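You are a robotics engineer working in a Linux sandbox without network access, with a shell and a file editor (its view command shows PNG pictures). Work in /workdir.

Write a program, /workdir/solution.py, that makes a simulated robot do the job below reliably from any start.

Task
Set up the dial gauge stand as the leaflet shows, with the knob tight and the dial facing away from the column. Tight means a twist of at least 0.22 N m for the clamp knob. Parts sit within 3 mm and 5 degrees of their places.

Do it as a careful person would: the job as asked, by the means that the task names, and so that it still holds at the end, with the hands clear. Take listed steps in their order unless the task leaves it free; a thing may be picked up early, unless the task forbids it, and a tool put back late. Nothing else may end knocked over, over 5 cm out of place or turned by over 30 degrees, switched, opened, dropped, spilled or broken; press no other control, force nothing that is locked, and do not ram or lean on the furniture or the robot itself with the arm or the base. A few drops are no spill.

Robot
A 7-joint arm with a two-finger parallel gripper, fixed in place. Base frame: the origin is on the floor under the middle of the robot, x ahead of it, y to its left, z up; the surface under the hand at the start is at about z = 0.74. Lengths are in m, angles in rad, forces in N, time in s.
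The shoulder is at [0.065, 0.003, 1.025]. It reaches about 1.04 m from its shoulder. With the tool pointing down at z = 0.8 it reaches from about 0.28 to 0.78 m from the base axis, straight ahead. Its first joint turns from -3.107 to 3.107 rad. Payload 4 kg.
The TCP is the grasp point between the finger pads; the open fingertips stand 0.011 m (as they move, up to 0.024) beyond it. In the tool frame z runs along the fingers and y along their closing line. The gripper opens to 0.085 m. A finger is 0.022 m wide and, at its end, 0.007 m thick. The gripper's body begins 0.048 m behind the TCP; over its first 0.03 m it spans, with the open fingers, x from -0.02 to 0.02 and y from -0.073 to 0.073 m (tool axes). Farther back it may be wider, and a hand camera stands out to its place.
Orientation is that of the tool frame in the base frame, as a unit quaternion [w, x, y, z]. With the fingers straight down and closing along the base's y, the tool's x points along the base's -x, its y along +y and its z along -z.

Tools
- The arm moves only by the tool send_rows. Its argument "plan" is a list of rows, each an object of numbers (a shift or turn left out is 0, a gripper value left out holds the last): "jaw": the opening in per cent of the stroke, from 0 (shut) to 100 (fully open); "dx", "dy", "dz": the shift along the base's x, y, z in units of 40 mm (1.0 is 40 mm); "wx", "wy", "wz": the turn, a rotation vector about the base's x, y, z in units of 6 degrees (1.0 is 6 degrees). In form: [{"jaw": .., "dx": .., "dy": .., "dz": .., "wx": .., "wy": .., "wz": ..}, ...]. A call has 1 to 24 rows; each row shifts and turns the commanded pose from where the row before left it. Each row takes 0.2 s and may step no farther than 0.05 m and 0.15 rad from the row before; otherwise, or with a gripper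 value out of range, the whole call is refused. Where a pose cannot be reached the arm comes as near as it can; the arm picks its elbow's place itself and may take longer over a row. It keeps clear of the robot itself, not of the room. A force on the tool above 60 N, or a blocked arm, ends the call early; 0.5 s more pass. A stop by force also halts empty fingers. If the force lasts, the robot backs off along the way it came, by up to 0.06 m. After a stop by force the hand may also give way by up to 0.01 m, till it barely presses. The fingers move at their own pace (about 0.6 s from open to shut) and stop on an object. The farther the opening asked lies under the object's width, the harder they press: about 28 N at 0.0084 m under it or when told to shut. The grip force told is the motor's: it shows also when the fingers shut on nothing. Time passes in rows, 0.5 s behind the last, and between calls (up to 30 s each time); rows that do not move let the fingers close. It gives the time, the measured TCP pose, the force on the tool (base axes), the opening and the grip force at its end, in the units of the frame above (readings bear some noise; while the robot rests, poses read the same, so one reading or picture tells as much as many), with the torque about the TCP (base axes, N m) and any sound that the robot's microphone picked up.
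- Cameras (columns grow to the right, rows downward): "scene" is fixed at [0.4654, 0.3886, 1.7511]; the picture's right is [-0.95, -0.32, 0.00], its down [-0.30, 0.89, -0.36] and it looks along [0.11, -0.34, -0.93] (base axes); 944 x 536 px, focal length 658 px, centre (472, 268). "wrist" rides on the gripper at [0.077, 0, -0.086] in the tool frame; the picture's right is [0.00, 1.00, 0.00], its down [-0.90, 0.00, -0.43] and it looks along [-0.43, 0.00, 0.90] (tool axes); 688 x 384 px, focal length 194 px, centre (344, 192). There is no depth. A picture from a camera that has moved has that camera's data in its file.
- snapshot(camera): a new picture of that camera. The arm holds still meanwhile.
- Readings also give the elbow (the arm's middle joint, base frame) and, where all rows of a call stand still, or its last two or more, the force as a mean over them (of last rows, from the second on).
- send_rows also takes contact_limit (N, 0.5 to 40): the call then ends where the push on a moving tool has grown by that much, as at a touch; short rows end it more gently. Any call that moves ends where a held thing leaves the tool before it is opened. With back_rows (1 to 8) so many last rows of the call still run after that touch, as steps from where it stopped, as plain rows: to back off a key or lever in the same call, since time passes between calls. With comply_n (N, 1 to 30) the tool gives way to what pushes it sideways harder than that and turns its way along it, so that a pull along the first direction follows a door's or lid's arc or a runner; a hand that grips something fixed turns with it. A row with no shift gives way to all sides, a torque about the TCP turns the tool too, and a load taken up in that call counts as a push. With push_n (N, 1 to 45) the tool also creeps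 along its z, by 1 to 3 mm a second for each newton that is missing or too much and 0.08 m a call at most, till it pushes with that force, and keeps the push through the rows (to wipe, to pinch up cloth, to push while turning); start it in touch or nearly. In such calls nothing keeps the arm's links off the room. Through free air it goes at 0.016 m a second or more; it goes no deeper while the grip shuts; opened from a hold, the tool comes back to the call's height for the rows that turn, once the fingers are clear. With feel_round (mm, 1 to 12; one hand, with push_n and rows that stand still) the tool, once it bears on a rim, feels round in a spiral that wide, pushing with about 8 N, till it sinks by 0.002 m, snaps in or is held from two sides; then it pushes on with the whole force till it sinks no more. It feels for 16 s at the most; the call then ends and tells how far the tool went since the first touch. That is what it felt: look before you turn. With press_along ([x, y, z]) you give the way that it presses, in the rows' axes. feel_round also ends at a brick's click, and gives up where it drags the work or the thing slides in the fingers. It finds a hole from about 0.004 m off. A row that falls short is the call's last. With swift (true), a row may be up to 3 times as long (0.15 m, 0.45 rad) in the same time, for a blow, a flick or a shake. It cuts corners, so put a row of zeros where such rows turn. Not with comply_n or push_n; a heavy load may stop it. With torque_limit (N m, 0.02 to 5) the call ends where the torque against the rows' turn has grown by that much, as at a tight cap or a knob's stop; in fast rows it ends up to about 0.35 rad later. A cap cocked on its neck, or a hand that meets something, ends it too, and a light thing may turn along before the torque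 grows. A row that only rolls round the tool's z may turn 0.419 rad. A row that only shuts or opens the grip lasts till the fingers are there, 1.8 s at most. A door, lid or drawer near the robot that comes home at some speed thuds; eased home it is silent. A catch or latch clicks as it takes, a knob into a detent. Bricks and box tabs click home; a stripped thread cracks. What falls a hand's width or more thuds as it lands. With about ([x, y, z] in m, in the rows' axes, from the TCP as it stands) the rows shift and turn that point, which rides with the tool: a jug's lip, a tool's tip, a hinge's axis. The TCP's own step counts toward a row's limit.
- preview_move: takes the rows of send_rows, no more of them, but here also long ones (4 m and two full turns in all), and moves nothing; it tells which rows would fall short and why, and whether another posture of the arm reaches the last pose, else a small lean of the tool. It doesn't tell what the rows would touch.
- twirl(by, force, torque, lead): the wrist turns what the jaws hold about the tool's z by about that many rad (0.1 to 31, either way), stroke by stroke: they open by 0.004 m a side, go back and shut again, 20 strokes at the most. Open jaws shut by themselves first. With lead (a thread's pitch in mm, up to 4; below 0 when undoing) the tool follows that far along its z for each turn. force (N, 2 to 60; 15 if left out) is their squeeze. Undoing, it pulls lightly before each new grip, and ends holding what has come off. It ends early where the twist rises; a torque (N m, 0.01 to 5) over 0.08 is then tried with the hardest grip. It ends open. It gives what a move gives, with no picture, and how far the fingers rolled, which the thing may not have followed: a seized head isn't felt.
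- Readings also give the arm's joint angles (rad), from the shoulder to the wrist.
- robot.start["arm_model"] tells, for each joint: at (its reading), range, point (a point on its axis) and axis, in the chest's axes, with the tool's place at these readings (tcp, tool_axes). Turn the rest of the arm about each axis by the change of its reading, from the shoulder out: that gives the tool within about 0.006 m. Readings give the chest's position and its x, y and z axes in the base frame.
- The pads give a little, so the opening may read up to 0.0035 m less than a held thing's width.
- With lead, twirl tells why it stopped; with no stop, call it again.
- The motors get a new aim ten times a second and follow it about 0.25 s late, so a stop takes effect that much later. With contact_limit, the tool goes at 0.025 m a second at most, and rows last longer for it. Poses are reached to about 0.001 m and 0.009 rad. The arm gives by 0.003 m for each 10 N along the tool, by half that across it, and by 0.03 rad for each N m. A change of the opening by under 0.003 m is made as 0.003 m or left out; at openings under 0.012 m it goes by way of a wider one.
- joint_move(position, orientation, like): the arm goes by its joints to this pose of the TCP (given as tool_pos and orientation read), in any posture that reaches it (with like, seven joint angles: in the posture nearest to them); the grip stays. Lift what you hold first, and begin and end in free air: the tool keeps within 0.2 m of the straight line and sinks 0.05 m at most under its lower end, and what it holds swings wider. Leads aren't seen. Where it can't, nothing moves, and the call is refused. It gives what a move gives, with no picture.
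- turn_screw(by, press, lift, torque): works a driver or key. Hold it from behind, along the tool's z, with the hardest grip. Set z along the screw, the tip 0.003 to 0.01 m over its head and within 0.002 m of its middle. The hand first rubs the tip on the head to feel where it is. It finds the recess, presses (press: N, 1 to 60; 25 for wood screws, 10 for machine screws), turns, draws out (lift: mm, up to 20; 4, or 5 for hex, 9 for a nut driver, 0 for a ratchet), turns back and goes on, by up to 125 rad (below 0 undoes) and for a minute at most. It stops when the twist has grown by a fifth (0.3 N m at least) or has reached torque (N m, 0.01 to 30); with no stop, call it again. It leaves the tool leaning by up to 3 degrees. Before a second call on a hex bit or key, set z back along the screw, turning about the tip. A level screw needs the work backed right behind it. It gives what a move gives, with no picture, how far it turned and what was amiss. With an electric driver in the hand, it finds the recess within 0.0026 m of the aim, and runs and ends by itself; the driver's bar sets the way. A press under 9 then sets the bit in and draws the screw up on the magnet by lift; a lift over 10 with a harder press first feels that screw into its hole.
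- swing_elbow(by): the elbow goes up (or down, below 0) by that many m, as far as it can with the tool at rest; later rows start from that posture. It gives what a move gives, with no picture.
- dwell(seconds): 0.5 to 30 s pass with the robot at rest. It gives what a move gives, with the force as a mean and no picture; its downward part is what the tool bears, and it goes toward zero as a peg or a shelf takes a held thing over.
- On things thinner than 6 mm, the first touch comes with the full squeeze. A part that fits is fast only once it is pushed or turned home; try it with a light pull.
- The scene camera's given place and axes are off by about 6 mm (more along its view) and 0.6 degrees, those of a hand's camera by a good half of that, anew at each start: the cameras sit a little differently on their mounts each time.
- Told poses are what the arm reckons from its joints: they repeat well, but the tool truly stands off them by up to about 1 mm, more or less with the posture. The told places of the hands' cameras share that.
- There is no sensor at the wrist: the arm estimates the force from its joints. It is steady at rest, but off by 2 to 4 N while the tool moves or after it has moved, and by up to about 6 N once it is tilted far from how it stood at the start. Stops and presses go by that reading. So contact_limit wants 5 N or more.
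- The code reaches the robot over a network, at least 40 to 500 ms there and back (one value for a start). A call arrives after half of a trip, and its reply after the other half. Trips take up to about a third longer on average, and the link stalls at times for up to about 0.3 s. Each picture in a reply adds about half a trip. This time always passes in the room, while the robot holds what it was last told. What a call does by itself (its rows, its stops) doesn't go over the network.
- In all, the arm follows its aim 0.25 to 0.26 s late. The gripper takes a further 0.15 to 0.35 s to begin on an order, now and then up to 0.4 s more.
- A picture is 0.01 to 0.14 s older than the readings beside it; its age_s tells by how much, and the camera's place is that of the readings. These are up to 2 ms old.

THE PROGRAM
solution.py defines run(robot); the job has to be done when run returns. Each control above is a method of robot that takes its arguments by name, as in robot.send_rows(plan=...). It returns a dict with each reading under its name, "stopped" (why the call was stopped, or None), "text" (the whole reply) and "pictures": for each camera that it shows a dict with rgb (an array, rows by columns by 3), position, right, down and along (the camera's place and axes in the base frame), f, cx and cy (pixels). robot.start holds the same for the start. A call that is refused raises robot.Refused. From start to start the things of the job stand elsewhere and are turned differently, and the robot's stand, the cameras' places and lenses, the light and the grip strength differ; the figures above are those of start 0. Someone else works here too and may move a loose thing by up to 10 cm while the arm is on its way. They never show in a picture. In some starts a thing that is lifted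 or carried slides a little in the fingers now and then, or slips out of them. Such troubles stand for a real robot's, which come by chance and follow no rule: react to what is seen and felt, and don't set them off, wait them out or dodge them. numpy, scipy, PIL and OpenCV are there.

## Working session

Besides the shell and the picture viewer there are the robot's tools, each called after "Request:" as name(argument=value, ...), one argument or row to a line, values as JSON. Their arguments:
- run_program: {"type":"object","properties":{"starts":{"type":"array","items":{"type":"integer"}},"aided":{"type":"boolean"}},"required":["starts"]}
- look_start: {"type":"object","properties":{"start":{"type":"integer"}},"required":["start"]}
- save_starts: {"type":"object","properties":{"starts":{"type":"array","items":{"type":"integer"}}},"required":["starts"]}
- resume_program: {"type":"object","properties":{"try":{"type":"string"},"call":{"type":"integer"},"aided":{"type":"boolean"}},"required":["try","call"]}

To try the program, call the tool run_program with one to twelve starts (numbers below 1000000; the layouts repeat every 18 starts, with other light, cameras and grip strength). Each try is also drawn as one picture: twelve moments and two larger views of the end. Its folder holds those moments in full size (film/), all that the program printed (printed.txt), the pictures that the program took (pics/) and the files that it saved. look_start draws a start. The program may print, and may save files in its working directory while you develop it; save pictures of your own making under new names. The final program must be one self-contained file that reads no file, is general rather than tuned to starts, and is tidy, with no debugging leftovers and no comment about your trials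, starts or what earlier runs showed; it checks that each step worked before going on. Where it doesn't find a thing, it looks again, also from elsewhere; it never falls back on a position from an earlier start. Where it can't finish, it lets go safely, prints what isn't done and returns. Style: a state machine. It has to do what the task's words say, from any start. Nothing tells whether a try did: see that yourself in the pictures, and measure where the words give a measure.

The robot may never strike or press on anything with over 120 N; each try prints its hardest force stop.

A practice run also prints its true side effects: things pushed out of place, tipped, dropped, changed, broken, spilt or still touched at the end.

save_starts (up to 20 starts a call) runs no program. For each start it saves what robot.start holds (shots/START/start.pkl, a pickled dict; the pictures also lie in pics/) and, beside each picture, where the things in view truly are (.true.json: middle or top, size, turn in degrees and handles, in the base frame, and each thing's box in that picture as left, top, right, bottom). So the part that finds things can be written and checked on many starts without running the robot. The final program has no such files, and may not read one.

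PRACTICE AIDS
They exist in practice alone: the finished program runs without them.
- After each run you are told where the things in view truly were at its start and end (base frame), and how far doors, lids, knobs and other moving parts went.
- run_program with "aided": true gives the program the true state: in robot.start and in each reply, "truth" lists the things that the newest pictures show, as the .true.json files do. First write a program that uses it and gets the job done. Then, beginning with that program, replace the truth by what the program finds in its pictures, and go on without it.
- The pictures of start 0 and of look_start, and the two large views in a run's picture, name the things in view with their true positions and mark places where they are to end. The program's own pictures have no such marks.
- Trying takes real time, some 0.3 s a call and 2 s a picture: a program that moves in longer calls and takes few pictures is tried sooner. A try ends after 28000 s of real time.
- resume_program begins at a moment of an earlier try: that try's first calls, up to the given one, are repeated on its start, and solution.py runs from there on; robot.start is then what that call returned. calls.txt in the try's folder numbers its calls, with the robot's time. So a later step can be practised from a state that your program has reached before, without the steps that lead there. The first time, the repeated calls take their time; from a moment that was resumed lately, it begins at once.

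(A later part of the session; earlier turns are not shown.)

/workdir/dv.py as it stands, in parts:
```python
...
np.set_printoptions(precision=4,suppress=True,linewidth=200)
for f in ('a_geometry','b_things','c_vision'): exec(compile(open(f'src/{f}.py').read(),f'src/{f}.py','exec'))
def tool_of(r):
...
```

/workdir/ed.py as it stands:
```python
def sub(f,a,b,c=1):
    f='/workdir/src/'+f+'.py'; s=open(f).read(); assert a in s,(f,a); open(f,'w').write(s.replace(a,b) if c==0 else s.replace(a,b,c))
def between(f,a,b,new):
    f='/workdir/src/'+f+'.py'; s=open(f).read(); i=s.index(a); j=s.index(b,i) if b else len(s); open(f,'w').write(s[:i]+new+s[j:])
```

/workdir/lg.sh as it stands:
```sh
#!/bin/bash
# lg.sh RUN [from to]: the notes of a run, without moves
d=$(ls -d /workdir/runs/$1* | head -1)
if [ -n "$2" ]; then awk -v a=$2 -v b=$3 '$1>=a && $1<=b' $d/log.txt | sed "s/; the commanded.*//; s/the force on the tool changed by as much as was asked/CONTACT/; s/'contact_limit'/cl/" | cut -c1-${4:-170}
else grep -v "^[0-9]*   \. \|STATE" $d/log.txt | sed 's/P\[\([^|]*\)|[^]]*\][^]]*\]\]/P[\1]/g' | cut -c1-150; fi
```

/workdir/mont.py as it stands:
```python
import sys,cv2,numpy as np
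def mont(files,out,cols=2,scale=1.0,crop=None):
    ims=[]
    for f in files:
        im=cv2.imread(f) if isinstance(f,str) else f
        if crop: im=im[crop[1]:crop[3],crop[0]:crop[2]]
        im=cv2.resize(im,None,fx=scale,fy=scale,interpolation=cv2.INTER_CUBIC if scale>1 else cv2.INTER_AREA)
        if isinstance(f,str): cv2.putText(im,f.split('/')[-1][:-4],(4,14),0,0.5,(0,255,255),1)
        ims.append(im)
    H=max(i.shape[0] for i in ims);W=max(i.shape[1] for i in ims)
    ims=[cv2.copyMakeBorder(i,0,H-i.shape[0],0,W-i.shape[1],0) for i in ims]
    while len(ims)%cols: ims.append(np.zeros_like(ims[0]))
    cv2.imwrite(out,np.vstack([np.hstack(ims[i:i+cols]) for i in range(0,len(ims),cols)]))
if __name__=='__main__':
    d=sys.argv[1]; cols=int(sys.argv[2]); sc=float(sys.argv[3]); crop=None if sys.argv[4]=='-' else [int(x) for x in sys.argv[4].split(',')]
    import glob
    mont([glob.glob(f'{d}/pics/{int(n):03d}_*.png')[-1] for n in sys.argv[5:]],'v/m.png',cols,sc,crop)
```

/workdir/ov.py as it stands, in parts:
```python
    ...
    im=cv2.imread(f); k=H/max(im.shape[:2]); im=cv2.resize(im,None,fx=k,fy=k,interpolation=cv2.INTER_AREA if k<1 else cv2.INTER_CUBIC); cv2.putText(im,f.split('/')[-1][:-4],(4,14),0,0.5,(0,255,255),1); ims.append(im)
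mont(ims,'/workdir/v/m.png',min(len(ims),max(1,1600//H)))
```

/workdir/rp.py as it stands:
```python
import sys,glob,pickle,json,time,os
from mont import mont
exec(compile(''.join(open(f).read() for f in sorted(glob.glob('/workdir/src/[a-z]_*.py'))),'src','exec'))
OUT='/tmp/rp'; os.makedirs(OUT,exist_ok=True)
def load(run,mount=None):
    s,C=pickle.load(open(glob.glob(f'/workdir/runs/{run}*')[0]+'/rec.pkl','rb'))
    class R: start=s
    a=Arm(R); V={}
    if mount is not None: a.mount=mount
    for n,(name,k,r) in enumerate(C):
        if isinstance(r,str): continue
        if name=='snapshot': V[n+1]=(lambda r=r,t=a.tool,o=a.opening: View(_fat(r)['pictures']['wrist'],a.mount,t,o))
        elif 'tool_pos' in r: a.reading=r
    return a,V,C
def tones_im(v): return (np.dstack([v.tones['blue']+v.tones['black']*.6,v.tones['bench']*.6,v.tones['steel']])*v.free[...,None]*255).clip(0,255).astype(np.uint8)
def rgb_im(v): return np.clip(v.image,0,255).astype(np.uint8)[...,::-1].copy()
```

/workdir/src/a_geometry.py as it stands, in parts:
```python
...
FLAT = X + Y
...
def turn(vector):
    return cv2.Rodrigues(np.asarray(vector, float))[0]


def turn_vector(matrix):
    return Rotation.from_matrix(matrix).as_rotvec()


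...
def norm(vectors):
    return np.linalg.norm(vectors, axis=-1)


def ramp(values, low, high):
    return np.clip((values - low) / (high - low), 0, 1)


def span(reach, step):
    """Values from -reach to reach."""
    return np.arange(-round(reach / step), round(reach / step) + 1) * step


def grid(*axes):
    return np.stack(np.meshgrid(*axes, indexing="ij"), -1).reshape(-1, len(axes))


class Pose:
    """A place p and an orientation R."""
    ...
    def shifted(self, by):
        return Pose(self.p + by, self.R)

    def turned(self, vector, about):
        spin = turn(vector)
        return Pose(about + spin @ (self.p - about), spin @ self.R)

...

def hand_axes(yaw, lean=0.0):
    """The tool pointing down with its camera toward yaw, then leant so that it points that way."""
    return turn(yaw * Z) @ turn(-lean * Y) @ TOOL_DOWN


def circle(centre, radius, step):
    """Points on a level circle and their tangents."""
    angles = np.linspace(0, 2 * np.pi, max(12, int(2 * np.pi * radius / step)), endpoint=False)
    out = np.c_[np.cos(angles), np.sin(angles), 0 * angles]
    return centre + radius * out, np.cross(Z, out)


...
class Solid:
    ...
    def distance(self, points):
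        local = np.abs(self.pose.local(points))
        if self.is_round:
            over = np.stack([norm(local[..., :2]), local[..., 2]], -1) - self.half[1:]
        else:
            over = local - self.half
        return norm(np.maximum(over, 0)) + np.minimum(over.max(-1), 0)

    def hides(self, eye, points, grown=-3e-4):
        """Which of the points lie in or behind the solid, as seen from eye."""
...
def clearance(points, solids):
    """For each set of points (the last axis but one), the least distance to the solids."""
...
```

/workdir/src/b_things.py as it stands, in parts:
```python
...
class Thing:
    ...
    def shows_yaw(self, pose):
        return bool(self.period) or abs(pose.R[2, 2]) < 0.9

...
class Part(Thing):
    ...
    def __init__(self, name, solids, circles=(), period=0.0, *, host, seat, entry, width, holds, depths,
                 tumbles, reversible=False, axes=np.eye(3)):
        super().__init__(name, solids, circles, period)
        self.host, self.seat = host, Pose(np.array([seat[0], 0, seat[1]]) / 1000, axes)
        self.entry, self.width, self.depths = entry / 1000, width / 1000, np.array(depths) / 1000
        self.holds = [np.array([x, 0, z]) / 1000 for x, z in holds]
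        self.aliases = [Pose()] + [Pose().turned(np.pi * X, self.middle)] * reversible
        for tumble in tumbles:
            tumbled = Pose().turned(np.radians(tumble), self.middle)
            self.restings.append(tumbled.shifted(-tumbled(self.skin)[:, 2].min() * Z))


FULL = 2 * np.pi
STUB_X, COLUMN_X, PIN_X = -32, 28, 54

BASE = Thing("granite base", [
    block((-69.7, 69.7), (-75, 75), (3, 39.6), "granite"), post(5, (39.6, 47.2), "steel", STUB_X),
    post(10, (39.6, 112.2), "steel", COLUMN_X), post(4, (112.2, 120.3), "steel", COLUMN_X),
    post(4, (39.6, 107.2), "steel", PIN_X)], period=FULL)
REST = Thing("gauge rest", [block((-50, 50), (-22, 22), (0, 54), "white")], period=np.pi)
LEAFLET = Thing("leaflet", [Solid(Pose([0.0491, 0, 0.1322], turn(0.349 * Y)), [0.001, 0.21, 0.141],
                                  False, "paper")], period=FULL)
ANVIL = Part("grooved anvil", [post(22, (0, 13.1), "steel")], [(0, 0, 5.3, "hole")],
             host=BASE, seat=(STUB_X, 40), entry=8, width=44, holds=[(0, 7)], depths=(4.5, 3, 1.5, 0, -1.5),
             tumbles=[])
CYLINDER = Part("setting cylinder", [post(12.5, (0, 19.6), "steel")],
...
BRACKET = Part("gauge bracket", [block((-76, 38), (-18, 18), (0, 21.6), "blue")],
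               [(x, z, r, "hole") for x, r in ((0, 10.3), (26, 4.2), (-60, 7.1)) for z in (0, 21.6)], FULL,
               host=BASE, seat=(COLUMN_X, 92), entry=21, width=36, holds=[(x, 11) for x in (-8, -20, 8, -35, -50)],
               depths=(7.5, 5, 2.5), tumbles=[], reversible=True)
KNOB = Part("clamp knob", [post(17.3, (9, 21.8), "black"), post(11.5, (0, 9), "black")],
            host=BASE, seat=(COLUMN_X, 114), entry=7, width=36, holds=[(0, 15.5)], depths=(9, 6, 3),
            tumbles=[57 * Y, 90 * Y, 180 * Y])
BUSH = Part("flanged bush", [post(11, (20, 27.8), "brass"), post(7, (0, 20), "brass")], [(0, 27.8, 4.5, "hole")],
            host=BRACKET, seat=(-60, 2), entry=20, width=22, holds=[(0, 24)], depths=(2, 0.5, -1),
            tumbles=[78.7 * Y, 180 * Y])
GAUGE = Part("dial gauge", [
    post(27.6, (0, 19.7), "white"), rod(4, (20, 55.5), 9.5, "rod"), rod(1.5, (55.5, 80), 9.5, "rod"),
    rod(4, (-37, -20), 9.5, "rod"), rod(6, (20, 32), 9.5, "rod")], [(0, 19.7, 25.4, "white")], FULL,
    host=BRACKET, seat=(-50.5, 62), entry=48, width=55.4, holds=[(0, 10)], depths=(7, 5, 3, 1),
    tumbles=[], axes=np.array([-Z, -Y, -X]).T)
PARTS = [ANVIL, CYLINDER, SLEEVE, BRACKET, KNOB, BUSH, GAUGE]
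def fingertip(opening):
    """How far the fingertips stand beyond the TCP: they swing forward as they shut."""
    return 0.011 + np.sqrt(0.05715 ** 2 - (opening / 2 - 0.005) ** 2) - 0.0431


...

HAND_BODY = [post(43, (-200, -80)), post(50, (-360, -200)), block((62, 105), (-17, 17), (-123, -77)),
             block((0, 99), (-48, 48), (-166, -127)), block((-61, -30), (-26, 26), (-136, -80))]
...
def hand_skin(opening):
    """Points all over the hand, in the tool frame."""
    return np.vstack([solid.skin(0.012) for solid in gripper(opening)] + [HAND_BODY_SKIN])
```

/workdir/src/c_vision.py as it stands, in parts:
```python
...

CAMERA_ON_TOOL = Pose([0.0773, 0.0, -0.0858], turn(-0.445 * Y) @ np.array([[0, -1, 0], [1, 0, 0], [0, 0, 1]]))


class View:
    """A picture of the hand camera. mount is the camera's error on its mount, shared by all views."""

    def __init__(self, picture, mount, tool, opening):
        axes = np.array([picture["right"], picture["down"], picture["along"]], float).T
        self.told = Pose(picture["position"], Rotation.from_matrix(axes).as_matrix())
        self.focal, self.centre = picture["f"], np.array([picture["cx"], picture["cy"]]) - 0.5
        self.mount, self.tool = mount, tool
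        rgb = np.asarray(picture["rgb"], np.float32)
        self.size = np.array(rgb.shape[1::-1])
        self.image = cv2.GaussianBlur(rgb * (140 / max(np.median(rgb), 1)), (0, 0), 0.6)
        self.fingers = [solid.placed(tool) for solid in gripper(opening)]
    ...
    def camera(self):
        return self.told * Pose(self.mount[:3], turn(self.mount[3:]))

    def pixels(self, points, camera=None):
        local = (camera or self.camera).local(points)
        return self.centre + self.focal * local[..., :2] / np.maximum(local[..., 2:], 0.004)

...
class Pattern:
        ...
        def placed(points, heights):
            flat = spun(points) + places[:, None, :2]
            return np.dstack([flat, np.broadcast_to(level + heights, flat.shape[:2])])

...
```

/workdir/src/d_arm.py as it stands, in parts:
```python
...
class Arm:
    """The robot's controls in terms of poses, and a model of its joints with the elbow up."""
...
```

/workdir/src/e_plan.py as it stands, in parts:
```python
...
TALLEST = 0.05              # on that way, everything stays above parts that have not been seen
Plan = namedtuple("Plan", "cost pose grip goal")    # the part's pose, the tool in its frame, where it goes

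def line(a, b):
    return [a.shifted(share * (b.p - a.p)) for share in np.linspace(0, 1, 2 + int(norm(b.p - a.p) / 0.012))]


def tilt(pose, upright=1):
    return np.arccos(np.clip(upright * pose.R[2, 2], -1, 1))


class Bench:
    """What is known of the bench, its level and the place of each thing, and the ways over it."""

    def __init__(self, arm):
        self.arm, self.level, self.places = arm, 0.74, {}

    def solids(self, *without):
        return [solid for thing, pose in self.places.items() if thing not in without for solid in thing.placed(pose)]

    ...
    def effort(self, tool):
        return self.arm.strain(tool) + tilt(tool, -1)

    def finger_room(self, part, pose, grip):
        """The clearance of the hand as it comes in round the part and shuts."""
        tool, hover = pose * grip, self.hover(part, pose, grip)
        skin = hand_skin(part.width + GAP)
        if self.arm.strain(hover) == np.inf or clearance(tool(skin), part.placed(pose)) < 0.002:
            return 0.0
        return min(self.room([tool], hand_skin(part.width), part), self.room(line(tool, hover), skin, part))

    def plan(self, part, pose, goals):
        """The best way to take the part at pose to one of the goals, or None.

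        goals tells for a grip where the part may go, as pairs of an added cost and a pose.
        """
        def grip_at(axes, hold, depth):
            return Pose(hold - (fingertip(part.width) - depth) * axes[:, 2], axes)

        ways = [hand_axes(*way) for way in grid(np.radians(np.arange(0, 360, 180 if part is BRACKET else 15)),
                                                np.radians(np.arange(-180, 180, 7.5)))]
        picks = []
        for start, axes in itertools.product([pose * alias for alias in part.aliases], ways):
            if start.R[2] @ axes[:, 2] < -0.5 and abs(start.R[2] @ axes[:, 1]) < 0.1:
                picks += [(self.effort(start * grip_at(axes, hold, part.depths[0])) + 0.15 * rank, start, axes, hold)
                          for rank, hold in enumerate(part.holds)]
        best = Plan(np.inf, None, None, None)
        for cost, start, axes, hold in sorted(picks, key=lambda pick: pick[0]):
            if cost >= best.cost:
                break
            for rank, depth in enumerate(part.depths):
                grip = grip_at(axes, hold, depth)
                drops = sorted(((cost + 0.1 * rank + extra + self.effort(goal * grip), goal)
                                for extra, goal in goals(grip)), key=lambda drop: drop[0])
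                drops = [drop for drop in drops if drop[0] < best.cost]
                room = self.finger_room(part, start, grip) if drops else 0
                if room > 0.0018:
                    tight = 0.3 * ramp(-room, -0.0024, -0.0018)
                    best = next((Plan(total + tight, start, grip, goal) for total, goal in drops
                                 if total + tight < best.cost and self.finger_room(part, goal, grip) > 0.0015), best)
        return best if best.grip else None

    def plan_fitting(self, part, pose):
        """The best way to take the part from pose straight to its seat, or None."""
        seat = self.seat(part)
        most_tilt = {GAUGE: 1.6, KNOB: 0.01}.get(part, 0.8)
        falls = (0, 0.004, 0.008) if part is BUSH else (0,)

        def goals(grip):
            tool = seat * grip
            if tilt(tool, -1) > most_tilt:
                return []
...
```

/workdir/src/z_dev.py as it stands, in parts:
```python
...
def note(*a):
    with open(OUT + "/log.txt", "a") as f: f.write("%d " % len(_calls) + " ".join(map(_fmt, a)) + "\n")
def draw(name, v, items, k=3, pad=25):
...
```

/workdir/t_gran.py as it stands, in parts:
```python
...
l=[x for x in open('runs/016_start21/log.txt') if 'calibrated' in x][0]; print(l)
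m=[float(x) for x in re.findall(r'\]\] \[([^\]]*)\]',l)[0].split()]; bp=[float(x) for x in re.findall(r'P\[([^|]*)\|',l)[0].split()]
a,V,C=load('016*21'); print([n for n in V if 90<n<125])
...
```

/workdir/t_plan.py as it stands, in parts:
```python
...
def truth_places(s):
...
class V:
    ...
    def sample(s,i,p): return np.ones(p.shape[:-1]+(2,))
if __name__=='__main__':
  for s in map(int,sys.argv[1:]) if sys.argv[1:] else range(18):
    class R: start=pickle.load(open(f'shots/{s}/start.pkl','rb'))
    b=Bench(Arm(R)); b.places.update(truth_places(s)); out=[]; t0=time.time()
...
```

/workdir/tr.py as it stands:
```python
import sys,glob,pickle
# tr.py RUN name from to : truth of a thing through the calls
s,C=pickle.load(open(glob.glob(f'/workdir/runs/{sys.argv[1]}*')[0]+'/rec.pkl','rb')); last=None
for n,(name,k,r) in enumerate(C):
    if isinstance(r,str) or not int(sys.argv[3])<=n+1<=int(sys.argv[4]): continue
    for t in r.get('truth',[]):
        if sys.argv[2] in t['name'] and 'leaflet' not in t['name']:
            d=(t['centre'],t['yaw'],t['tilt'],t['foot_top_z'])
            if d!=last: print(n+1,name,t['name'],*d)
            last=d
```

```bash
cd /workdir && ./lg.sh 020*33 | sed -n '/DROPPED/,$p' | head -8 | cut -c1-200;  ./lg.sh 020*29 | sed -n '/DROPPED/,$p' | head -60;  ./lg.sh 020*23 | sed -n '/DROPPED knob/,$p' | head -40; python tr.py 020*29 knob 150 400
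```

```text
192 DROPPED bush 0.3908 P[0.7348 -0.2982 0.8502] [[[0.751 -0.289 0.75] -73 78 [0.732 0.767]]]
192 SETBACK the arm was stopped on its way
199 on seat flanged bush 0.06225 [0.   0.   0.29] [0. 0. 0.]
199 find flanged bush 0.8445 P[0.7391 -0.2962 0.7455] [0.2714 0 0 0.8445 0 0 0.4569 0 0 0 0.06225]
199 SETBACK there is no way to take it
204 on seat flanged bush 0 [0. 0. 0.] [0. 0. 0.]
204 find flanged bush 0.9571 P[0.7390 -0.2963 0.7455] [0.2776 0 0 0.9571 0 0 0.375 0 0 0 0]
204 SETBACK there is no way to take it
159 DROPPED knob 0.7152 P[0.6570 -0.0086 0.8717] [[[0.658 -0.008 0.791] -7 0 [0.78 0.802]]]
159 SETBACK the arm was stopped on its way
167 on seat clamp knob 0.1463 [0.   0.   1.97] [0. 0. 0.]
167 find clamp knob 0.5921 P[0.6575 -0.0095 0.7789] [0 0.5921 0 0 0.4235 0 0 0.4246 0 0 0.2614 0 0.1463]
167 find setting cylinder 0 None [0]
167 plan fit 0.1388 P[0.6575 -0.0095 0.8089] P[0.7126 0.0396 0.8833]
171 hover 1 0.1377 [-0.02  0.14  0.  ] 0
175 grasped 0 0.0355 [0.5  0.32 0.57] [ 0.09  0.07 -0.05]
180 held 0 0 0 [0. 0. 0.] [0. 0. 0.]
180 SETBACK it has shifted in the fingers
196 base 0.6555 P[0.6851 0.0398 0.7393]
214 calibrated 0.7632 P[0.6848 0.0397 0.7404] [-0.16  2.16  3.28 -0.24 -2.76 -0.1 ] [0.7369 0.115 0.5764 0.123]
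214 on seat clamp knob 0.1684 [0.   0.   5.89] [0. 0. 0.]
214 find clamp knob 0.3437 P[0.2736 -0.0280 0.7577] [0.2989 0.3121 0 0.2301 0.1602 0 0.3437 0.3359 0 0.3014 0.1826 0 0.1684]
214 find dial gauge 0.6869 P[0.7229 -0.1112 0.7404] [0.6869]
214 find setting cylinder 0.3315 P[0.2637 0.3205 0.7404] [0.3315]
214 SETBACK there is no way to take it
219 on seat clamp knob 0 [0. 0. 0.] [0. 0. 0.]
219 find clamp knob 0.117 P[0.2532 0.0320 0.7577] [0 0 0.117 0 0]
234 on seat clamp knob 0.08757 [ 0.    0.   -1.32] [0. 0. 0.]
234 find clamp knob 0.3629 P[0.2677 0.0010 0.7622] [0.2701 0.2424 0 0.2837 0.2195 0 0.2855 0.2981 0 0.3629 0.2011 0 0.08757]
234 find dial gauge 0.634 P[0.7228 -0.1111 0.7404] [0.634]
234 find setting cylinder 0.4678 P[0.2681 0.0527 0.7404] [0.4678]
239 on seat clamp knob 0 [0. 0. 0.] [0. 0. 0.]
239 find clamp knob 0 None [0 0 0 0 0]
254 on seat clamp knob 0.1071 [ 0.   0.  -1.1] [0. 0. 0.]
254 find clamp knob 0.3257 P[0.2691 0.0123 0.7577] [0.2961 0.2856 0 0.2556 0.2354 0 0.3257 0.3014 0 0.2282 0.2148 0 0.1071]
254 find dial gauge 0.6239 P[0.7226 -0.1110 0.7404] [0.6239]
254 find setting cylinder 0.4754 P[0.2700 0.0518 0.7404] [0.4754]
259 on seat clamp knob 0 [0. 0. 0.] [0. 0. 0.]
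259 find clamp knob 0.1112 P[0.2540 -0.0616 0.7577] [0 0 0.1112 0 0]
274 on seat clamp knob 0.1165 [ 0.    0.   -1.03] [0. 0. 0.]
274 find clamp knob 0.3937 P[0.2650 0.0229 0.7404] [0.3937 0.2818 0 0.2632 0.2308 0 0.313 0.3422 0 0.3337 0.2142 0 0.1165]
274 find dial gauge 0.628 P[0.7227 -0.1111 0.7404] [0.628]
274 find setting cylinder 0.4314 P[0.2643 -0.0590 0.7404] [0.4314]
279 on seat clamp knob 0 [0. 0. 0.] [0. 0. 0.]
279 find clamp knob 0 None [0 0 0 0 0]
294 on seat clamp knob 0.1185 [ 0.    0.   -0.95] [0. 0. 0.]
294 find clamp knob 0.3386 P[0.2654 0.0232 0.7404] [0.3386 0.2434 0 0.3017 0.1934 0 0.318 0.2859 0 0.2951 0.2076 0 0.1185]
294 find dial gauge 0.6282 P[0.7227 -0.1112 0.7404] [0.6282]
294 find setting cylinder 0.4075 P[0.2691 0.0486 0.7404] [0.4075]
299 on seat clamp knob 0 [0. 0. 0.] [0. 0. 0.]
299 find clamp knob 0.09476 P[0.2521 -0.0643 0.7577] [0 0 0.09476 0 0]
314 on seat clamp knob 0.1058 [ 0.   0.  -0.8] [0. 0. 0.]
314 find clamp knob 0.3198 P[0.2717 0.0027 0.7622] [0.2498 0.2412 0 0.2947 0.1429 0 0.271 0.2967 0 0.3198 0.1867 0 0.1058]
314 find dial gauge 0.6167 P[0.7225 -0.1112 0.7404] [0.6167]
314 find setting cylinder 0.4056 P[0.2682 0.0527 0.7404] [0.4056]
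319 on seat clamp knob 0 [0. 0. 0.] [0. 0. 0.]
319 find clamp knob 0.1166 P[0.2541 -0.0819 0.7577] [0 0 0.1166 0 0]
321 cpu 259.3
212 DROPPED knob 0.9914 P[0.7129 0.0881 0.8959] [[[0.717 0.16 0.791] -128 180 [0.78 0.802]]]
212 SETBACK the arm was stopped on its way
219 on seat clamp knob 0.1759 [0.   0.   8.43] [0. 0. 0.]
219 find clamp knob 0.8206 P[0.7171 0.1597 0.8014] [0.2089 0.4253 0 0.1893 0.4095 0 0.2614 0.3679 0 0.1722 0.8206 0 0.1759]
224 on seat clamp knob 0.09805 [0.   0.   1.15] [0. 0. 0.]
224 find clamp knob 0.2828 P[0.7173 0.1597 0.8014] [0.1108 0.2739 0.2196 0.2591 0.2772 0.2641 0.1788 0.2828 0.09805]
239 on seat clamp knob 0.1143 [ 0.    0.   -1.41] [0. 0. 0.]
239 find clamp knob 0.4402 P[0.7172 0.1598 0.8014] [0.1714 0.2881 0 0.2245 0.3344 0 0.256 0.306 0 0.1836 0.4402 0 0.1143]
239 find dial gauge 0.6396 P[0.6538 -0.1995 0.7400] [0.6396]
239 find setting cylinder 0.425 P[0.2696 0.0518 0.7400] [0.425]
244 on seat clamp knob 0.08343 [ 0.    0.   -0.27] [0. 0. 0.]
244 find clamp knob 0.3004 P[0.7074 0.1544 0.7892] [0.0797 0.2554 0.218 0.3004 0.2811 0.2656 0.1538 0.2637 0.08343]
259 on seat clamp knob 0.2189 [0.   0.   8.02] [0. 0. 0.]
259 find clamp knob 0.4562 P[0.7166 0.1597 0.8014] [0.2106 0.3135 0 0.3575 0.3585 0 0.2895 0.3249 0 0.2701 0.4562 0 0.2189]
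259 find dial gauge 0.6459 P[0.6539 -0.1997 0.7400] [0.6459]
259 find setting cylinder 0.5344 P[0.2700 0.0517 0.7400] [0.5344]
264 on seat clamp knob 0.09162 [ 0.    0.   -0.67] [0. 0. 0.]
264 find clamp knob 0.2889 P[0.7174 0.1598 0.8014] [0.09575 0.2628 0.2422 0.2648 0.2667 0.2752 0.1551 0.2889 0.09162]
279 on seat clamp knob 0.2365 [0.   0.   9.95] [0. 0. 0.]
279 find clamp knob 0.4517 P[0.7173 0.1601 0.8014] [0.2684 0.3049 0 0.3347 0.4031 0 0.3341 0.3513 0 0.2489 0.4517 0 0.2365]
279 find dial gauge 0.6293 P[0.6541 -0.1995 0.7400] [0.6293]
279 find setting cylinder 0.4754 P[0.2688 0.0520 0.7400] [0.4754]
284 on seat clamp knob 0.08113 [0.   0.   2.77] [0. 0. 0.]
284 find clamp knob 0.3156 P[0.7172 0.1593 0.8014] [0.06765 0.2763 0.2386 0.2891 0.2639 0.2683 0.153 0.3156 0.08113]
299 on seat clamp knob 0.2114 [0.   0.   7.95] [0. 0. 0.]
299 find clamp knob 0.4335 P[0.7178 0.1599 0.8014] [0.1975 0.2911 0 0.276 0.3874 0 0.2707 0.3478 0 0.1904 0.4335 0 0.2114]
299 find dial gauge 0.6395 P[0.6539 -0.1997 0.7400] [0.6395]
299 find setting cylinder 0.3926 P[0.2692 0.0520 0.7400] [0.3926]
304 on seat clamp knob 0.1442 [ 0.    0.   -0.45] [0. 0. 0.]
304 find clamp knob 0.3188 P[0.7069 0.1554 0.7892] [0.1125 0.274 0.2384 0.3188 0.2663 0.3078 0.1985 0.3141 0.1442]
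319 on seat clamp knob 0.1342 [ 0.    0.   -0.71] [0. 0. 0.]
319 find clamp knob 0.4981 P[0.7174 0.1595 0.8014] [0.3393 0.3564 0 0.261 0.371 0 0.2947 0.3994 0 0.3382 0.4981 0 0.1342]
319 find dial gauge 0.6286 P[0.6540 -0.1995 0.7400] [0.6286]
319 find setting cylinder 0.5404 P[0.2691 0.0520 0.7400] [0.5404]
324 on seat clamp knob 0.05576 [0.   0.   0.52] [0. 0. 0.]
324 find clamp knob 0.2849 P[0.7186 0.1541 0.7796] [0.08964 0.2849 0.2143 0.281 0.2583 0.2792 0.1528 0.2569 0.05576]
326 cpu 229.3
150 snapshot clamp knob [0.413, -0.074, 0.751] 0.0 0 [0.74, 0.762]
155 send_rows clamp knob [0.413, -0.074, 0.776] 0.0 0 [0.765, 0.787]
156 send_rows clamp knob [0.413, -0.074, 0.826] 0.0 0 [0.815, 0.837]
157 joint_move clamp knob [0.658, -0.008, 0.884] 10.0 0 [0.873, 0.895]
158 send_rows clamp knob [0.658, -0.008, 0.791] -7.0 0 [0.78, 0.802]
176 send_rows clamp knob [0.658, -0.007, 0.816] -7.0 0 [0.805, 0.827]
177 send_rows clamp knob [0.658, -0.005, 0.886] -4.0 0 [0.875, 0.897]
178 joint_move clamp knob [0.716, 0.041, 0.908] -80.0 0 [0.897, 0.919]
179 send_rows clamp knob [0.715, 0.041, 0.888] -80.0 0 [0.877, 0.899]
181 send_rows clamp knob [0.716, 0.041, 0.893] -80.0 0 [0.882, 0.904]
182 joint_move clamp knob [0.658, -0.006, 0.882] -5.0 0 [0.87, 0.893]
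183 send_rows clamp knob [0.658, -0.006, 0.811] -5.0 0 [0.799, 0.822]
184 send_rows clamp knob [0.658, -0.006, 0.791] -5.0 0 [0.78, 0.802]
```

```bash
cd /workdir && cat > crop.py <<'E'
from rp import *
import re
def calib(run):
    l=[x for x in open(glob.glob(f'/workdir/runs/{run}*')[0]+'/log.txt') if 'calibrated' in x][0]
    m=np.array([float(x) for x in re.findall(r'\]\] \[([^\]]*)\]',l)[0].split()])/1000
    return m,np.array([float(x) for x in re.findall(r'P\[([^|]*)\|',l)[0].split()])
def crop(v,p,r=0.06,size=320,im=None):
    c=v.pixels(np.array(p)); k=r*v.focal/norm(p-v.camera.p); s=size/(2*k)
    M=np.array([[s,0,size/2-s*c[0]],[0,s,size/2-s*c[1]]])
    return cv2.warpAffine(rgb_im(v) if im is None else im,M,(size,size),flags=cv2.INTER_CUBIC)
if __name__=='__main__':
    ims=[]
    for spec in sys.argv[1:]:
        run,ns,p=spec.split(':'); a,V,C=load(run,calib(run)[0]); p=np.array(eval(p))
        for n in eval(ns+','):
            n=max(k for k in V if k<=n); im=crop(V[n](),p[:3],*p[3:]); cv2.putText(im,f'{run} {n}',(4,14),0,0.5,(0,255,255),1); ims.append(im)
    mont(ims,'/workdir/v/m.png',min(5,len(ims)))
E
python crop.py "020*23:217,219,222,224:.717,.16,.79" "020*29:165,167,171,175:.658,-.008,.79" "020*31:158,161:.888,.337,.758" "020*33:197,199:.751,-.289,.75" "020*32:269,271:.643,.198,.79,.09" "020*28:125,127:.692,0,.84,.1" "020*19:147:.673,.138,.75,.1"  "020*30:129:.678,.146,.75,.1"
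```

```text
(no output)
```

View /workdir/v/m.png

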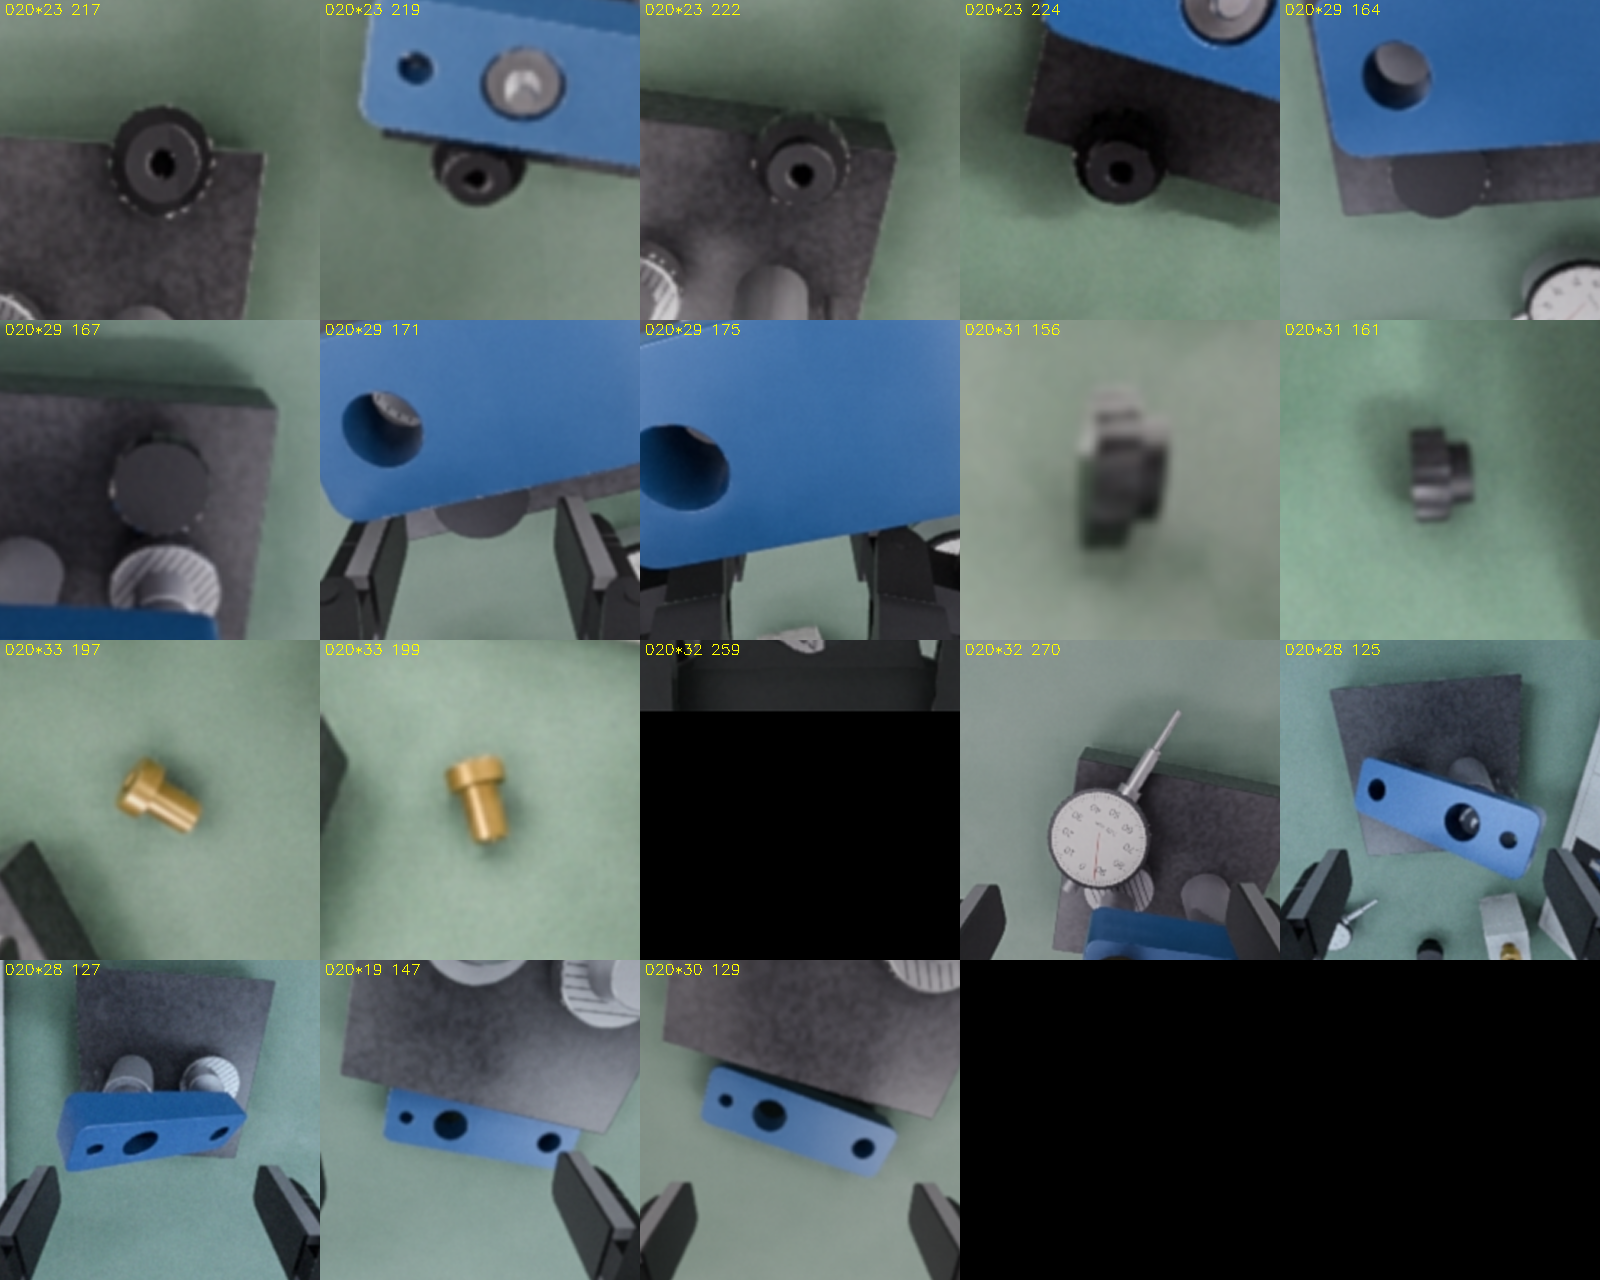

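```bash
cd /workdir && cp -r src src_v2 && python - <<'E'
from ed import *
# --- things
between('b_things','''        self.aliases = [Pose()]''','FULL = 2 * np.pi','''        self.aliases = [Pose()] + [Pose().turned(np.pi * X, self.middle)] * reversible
        self.restings += [self.tumbled(tumble) for tumble in tumbles]
        slants = [(angle * axis) for angle in (-65, -42, -20, 20, 42, 65) for axis in (X, Y)]
        self.leanings = [self.tumbled(slant) for slant in (slants if period else np.outer((20, 42, 68, 115, 145), Y))]

    def tumbled(self, degrees):
        pose = Pose().turned(np.radians(degrees), self.middle)
        return pose.shifted(-pose(self.skin)[:, 2].min() * Z)

    def lies_flat(self, pose):
        """Whether the pose is one of the ways in which it rests on a level top, or as on its seat."""
        ups = [(resting * alias).R[2] for resting in self.restings + [self.seat] for alias in self.aliases]
        return min(norm(pose.R[2] - up) if self.period else abs(tilt(pose) - np.arccos(up[2])) for up in ups) < 0.04


''')
sub('b_things','''depths=(4.5, 3, 1.5, 0, -1.5),
             tumbles=[])''','''depths=(4.5, 3, 1.5, 0, -1.5),
             tumbles=[90 * Y, 180 * Y])''')
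sub('b_things','depths=(7.5, 5, 2.5), tumbles=[], reversible=True)','depths=(7.5, 5, 2.5), tumbles=[90 * X], reversible=True)')
sub('b_things','    tumbles=[], axes=np.array','    tumbles=[180 * X], axes=np.array')
between('e_plan','def tilt(pose','class Bench','')
sub('a_geometry','def hand_axes(','''def tilt(pose, upright=1):
    return np.arccos(np.clip(upright * pose.R[2, 2], -1, 1))


def hand_axes(''')
between('e_plan','    def plan(self, part, pose, goals):',None,'''    def plan(self, part, pose, goals):
        """The best way to take the part at pose to one of the goals, or None.

        goals tells for a grip where the part may go, as pairs of an added cost and a pose.
        """
        def grip_at(axes, hold, depth):
            return Pose(hold - (fingertip(part.width) - depth) * axes[:, 2], axes)

        others, picks = self.solids(part), []
        for start, axes in itertools.product([pose * alias for alias in part.aliases], GRIPS[part is BRACKET]):
            slant = abs(start.R[2] @ axes[:, 1])
            if start.R[2] @ axes[:, 2] < -0.45 and slant < 0.6:
                picks += [(self.effort(start * grip_at(axes, hold, part.depths[0])) + 0.15 * rank + 2 * slant,
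                           start, axes, hold) for rank, hold in enumerate(part.holds)]
        best = Plan(np.inf, None, None, None)
        for cost, start, axes, hold in sorted(picks, key=lambda pick: pick[0]):
            if cost >= best.cost:
                break
            eye = (start * grip_at(axes, hold, 0))(CAMERA_ON_TOOL)
            cost += 3 * any(solid.hides(eye, start(hold)) for solid in others)
            for rank, depth in enumerate(part.depths):
                grip = grip_at(axes, hold, depth)
                drops = sorted(((cost + 0.1 * rank + extra + self.effort(goal * grip), goal)
                                for extra, goal in goals(grip)), key=lambda drop: drop[0])
                drops = [drop for drop in drops if drop[0] < best.cost]
                room = self.finger_room(part, start, grip) if drops else 0
                if room > 0.0018:
                    tight = 0.3 * ramp(-room, -0.0024, -0.0018)
                    best = next((Plan(total + tight, start, grip, goal) for total, goal in drops
                                 if total + tight < best.cost and self.finger_room(part, goal, grip) > 0.0015), best)
        return best if best.grip else None

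    def plan_fitting(self, part, pose):
        """The best way to take the part from pose straight to its seat, or None.

        A gauge that does not lie face up may go in turned aside, to be turned right with a new grip.
        """
        seat = self.seat(part)
        most_tilt = {GAUGE: 1.6, KNOB: 0.01}.get(part, 0.8)
        falls = (0, 0.004, 0.008) if part is BUSH else (0,)
        asides = span(2, 0.25) if part is GAUGE and tilt(pose) > 1 else [0]

        def goals(grip):
            tool = seat * grip
            if tilt(tool, -1) > most_tilt:
                return []
            if part.period:
                return [(abs(tool.R[2, 1]) + 3 * abs(aside) + 3 * bool(aside), seat.turned(aside * Z, seat(part.middle)))
                        for aside in asides]
            facing = np.arctan2(-grip.R[0, 1], grip.R[1, 1]) + np.pi
            return [(0.5 * abs(yaw) + 100 * fall, seat * Pose(fall * Z, turn((yaw - facing) * Z)))
                    for yaw in (0, -0.5, 0.5, -1, 1, -1.6, 1.6) for fall in falls]

        return self.plan(part, pose, goals) if part.lies_flat(pose) else None

    def free_spot(self, part, pose, views):
        """A bare spot of the bench within easy reach, near the part."""
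        spots = grid(np.arange(0.4, 0.72, 0.02), np.arange(-0.4, 0.5, 0.02), [self.level])
        patch = spots[:, None] + np.vstack([circle(0, radius, 0.03)[0] for radius in (0.03, 0.07)])
        seen = sum(view.sample(np.dstack([view.tones["bench"] * view.free, view.free]), view.pixels(patch)).sum(1)
                   for view in views)
        room = np.min([solid.distance(spots + 0.01 * Z) for solid in self.solids(part)], 0)
        merit = (np.minimum(room, 0.12) - 0.1 * norm(spots - pose.p) - 0.3 * np.abs(norm(spots[:, :2]) - 0.56)
                 + 0.1 * np.minimum(seen[:, 0] / (seen[:, 1] + 1), 0.85))
        return spots[merit.argmax()]

    def plan_parking(self, part, pose, spot):
        """The best way to set the part down at the spot so that it is nearer to being fitted, or None."""
        goals = []
        for resting, yaw in itertools.product(part.restings, np.arange(0, FULL, np.pi / 6)):
            goal = Pose(spot, turn(yaw * Z)) * resting
            goal = goal.shifted((spot - goal(part.middle)) * FLAT)
            if tilt(goal) > tilt(pose) + 0.8 or self.room([goal.shifted(0.012 * Z)], part.skin, part) < 0.01:
                continue
            if part.shows_yaw(goal) or not yaw:
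                onward = self.plan_fitting(part, goal)
            if onward or tilt(goal) < tilt(pose) - 0.3 or norm((spot - pose.p)[:2]) > 0.05:
                cost = onward.cost if onward else 15 + 3 * tilt(goal)
                goals += [(cost + 100 * fall, goal.shifted(fall * Z)) for fall in (0, 0.005)]
        return self.plan(part, pose, lambda grip: goals)

    def plan_push(self, part, pose):
        """A pose of the shut fingers beside the part and a stroke that pushes it into the open, or None."""
        skin, points, others = hand_skin(0), pose(part.skin), self.solids(part)
        middle, best = pose(part.middle), (np.inf, None)
        least = min(clearance(points + 0.003 * Z, others) - 0.004, 0.002)
        for bearing, length in grid(np.arange(0, FULL, np.pi / 12), (0.04, 0.08)):
            way = turn(bearing * Z) @ X
            if clearance(np.vstack([points + 0.003 * Z + share * length * way for share in (0.3, 0.6, 1)]),
                         others) < least:
                continue
            there = points + length * way
            hemmed = np.max([ramp(-solid.distance(there), -0.04, 0) for solid in others], 0).mean()
            behind = points[np.abs((points - middle) @ np.cross(Z, way)) < 0.012] - middle
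            tip = middle + ((behind @ way).min() - 0.022) * way
            for yaw, lean in grid(bearing + np.arange(4) * np.pi / 2, span(0.9, 0.45)):
                axes = hand_axes(yaw, lean)
                tool = Pose(tip - fingertip(0) * axes[:, 2], axes)
                tool = tool.shifted((points[:, 2].min() + 0.004 - tool(skin)[:, 2].min()) * Z)
                stroke = (length + 0.012) * way
                cost = (10 * hemmed + 10 * abs(norm(there.mean(0)[:2]) - 0.56)
                        + self.effort(tool) + self.effort(tool.shifted(stroke)))
                if (cost < best[0] and clearance(tool(skin), part.placed(pose)) > 0.003
                        and self.room(line(tool, tool.shifted(stroke)), skin, part) > 0.002):
                    best = cost, (tool, stroke)
        return best[1]
''')
sub('e_plan','''Plan = namedtuple(''','''GRIPS = [[hand_axes(*way) for way in np.radians(grid(np.arange(0, 360, step), np.arange(-180, 180, 7.5)))]
         for step in (15, 180)]                     # the tool's axes in the frame of a round part, and of a bar
Plan = namedtuple(''')
between('c_vision','CAMERA_ON_TOOL =','class View','\n')
sub('c_vision','vision\n\n\nclass View','vision\n\nclass View')
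sub('b_things','HAND_BODY = [','CAMERA_ON_TOOL = np.array([0.077, 0, -0.086])\nHAND_BODY = [')
E
cat > t_rec.py <<'E'
from t_plan import *
def sample(b,part,rng,resting,reach=.85):
    p0=b.places[part](part.middle); p1=b.seat(part).p
    for _ in range(100):
        c=p0+rng.uniform(0,reach)*(p1-p0)*rng.choice([0,1,1])+rng.normal(0,.025,3); c[2]=b.level
        for host in (BASE,REST):
            top=host.placed(b.places[host])[0]
            if top.distance(np.r_[c[:2],top.pose.p[2]])<-.003: c[2]=top.pose.p[2]+top.half[2]
        pose=Pose(c,turn(rng.uniform(0,FULL)*Z))*resting; pose=pose.shifted((c-pose(part.middle))*FLAT)
        for k in range(12):
            f=lambda q: clearance(q(part.skin)+.001*Z,b.solids(part))
            if f(pose)>0: return pose
            pose=max((pose.shifted(.003*turn(a*Z)@X) for a in np.arange(8)*np.pi/4),key=f)
def chain(b,part,pose):
    steps=''
    for k in range(5):
        b.places[part]=pose
        p=b.plan_fitting(part,pose)
        if p and not (part is GAUGE and norm(turn_vector(p.goal.R@b.seat(part).R.T))>.01): return steps+'F'
        if p: steps+='T'; pose=p.goal; continue
        p=b.plan_parking(part,pose,b.free_spot(part,pose,[V()]))
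        if p: steps+='P%d'%np.degrees(tilt(p.goal)); pose=p.goal.shifted((b.level-p.goal(part.skin)[:,2].min())*Z); continue
        p=b.plan_push(part,pose)
        if p: steps+='S'; pose=pose.shifted(p[1]*(1-.012/norm(p[1]))); continue
        return steps+'-NONE'
    return steps+'-LONG'
if __name__=='__main__':
  rng=np.random.default_rng(int(sys.argv[1])); N=int(sys.argv[2])
  for part in PARTS:
    if sys.argv[3:] and part.name.split()[-1] not in sys.argv[3:]: continue
    for resting in part.restings:
        out=[]; t0=time.time()
        for k in range(N):
            s=rng.integers(18)
            class R: start=pickle.load(open(f'shots/{s}/start.pkl','rb'))
            b=Bench(Arm(R)); b.places.update(truth_places(s))
            if part not in b.places or REST not in b.places or BASE not in b.places: continue
            for q in PARTS[:PARTS.index(part)]: b.places[q]=b.seat(q)
            pose=sample(b,part,rng,resting); r=chain(b,part,pose)
            out.append(r+(' s%d %s'%(s,(pose(part.middle)-b.places[BASE].p).round(3)) if '-' in r else ''))
        print(part.name,'%.0f'%np.degrees(tilt(resting)),dict(Counter(out)),'%.1fs each'%((time.time()-t0)/N),flush=True)
E
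(timeout 550 python t_rec.py 1 6 anvil cylinder sleeve bracket > /tmp/a.txt 2>&1 &) ; timeout 550 python t_rec.py 1 6 knob bush gauge; sleep 5; cat /tmp/a.txt
```

```text
clamp knob 0 {'F': 5} 0.1s each
clamp knob 57 {'F': 2, 'P0F': 4} 2.6s each
clamp knob 90 {'P0F': 4} 2.7s each
clamp knob 180 {'P179SSSS-LONG s13 [-0.13 -0.01  0.01]': 1, 'P180SSSS-LONG s6 [-0.12  0.11  0.01]': 1, 'P179SSSS-LONG s2 [-0.08 -0.12  0.01]': 1, 'SP180SP180S-LONG s12 [-0.15 -0.14  0.01]': 1, 'P180SP180SP180-LONG s5 [-0.05 -0.06  0.05]': 1} 61.3s each
flanged bush 0 {'-NONE s13 [ 0.08 -0.2   0.02]': 1, 'F': 3} 3.7s each
flanged bush 79 {'P0F': 2, 'P78F': 2} 5.4s each
grooved anvil 0 {'F': 5} 0.1s each
grooved anvil 90 {'P90F': 2, 'F': 1, 'P0F': 1} 7.4s each
grooved anvil 180 {'P180P90F': 2, 'P90F': 2} 30.9s each
setting cylinder 0 {'F': 5} 0.1s each
setting cylinder 90 {'SF': 1, 'F': 2, 'P0F': 1} 9.0s each
height sleeve 0 {'F': 4} 0.1s each
height sleeve 90 {'P0F': 2, 'F': 1, 'P90F': 1, 'SP0F': 1} 12.6s each
gauge bracket 0 {'P0F': 1, 'F': 3} 0.2s each
gauge bracket 90 {'-NONE s4 [0.04 0.03 0.06]': 1, 'SSSSS-LONG s2 [-0.18  0.18  0.02]': 1, 'SSSSS-LONG s11 [0.13 0.21 0.02]': 1, 'SSSSS-LONG s12 [-0.02  0.14  0.02]': 1} 2.9s each
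```

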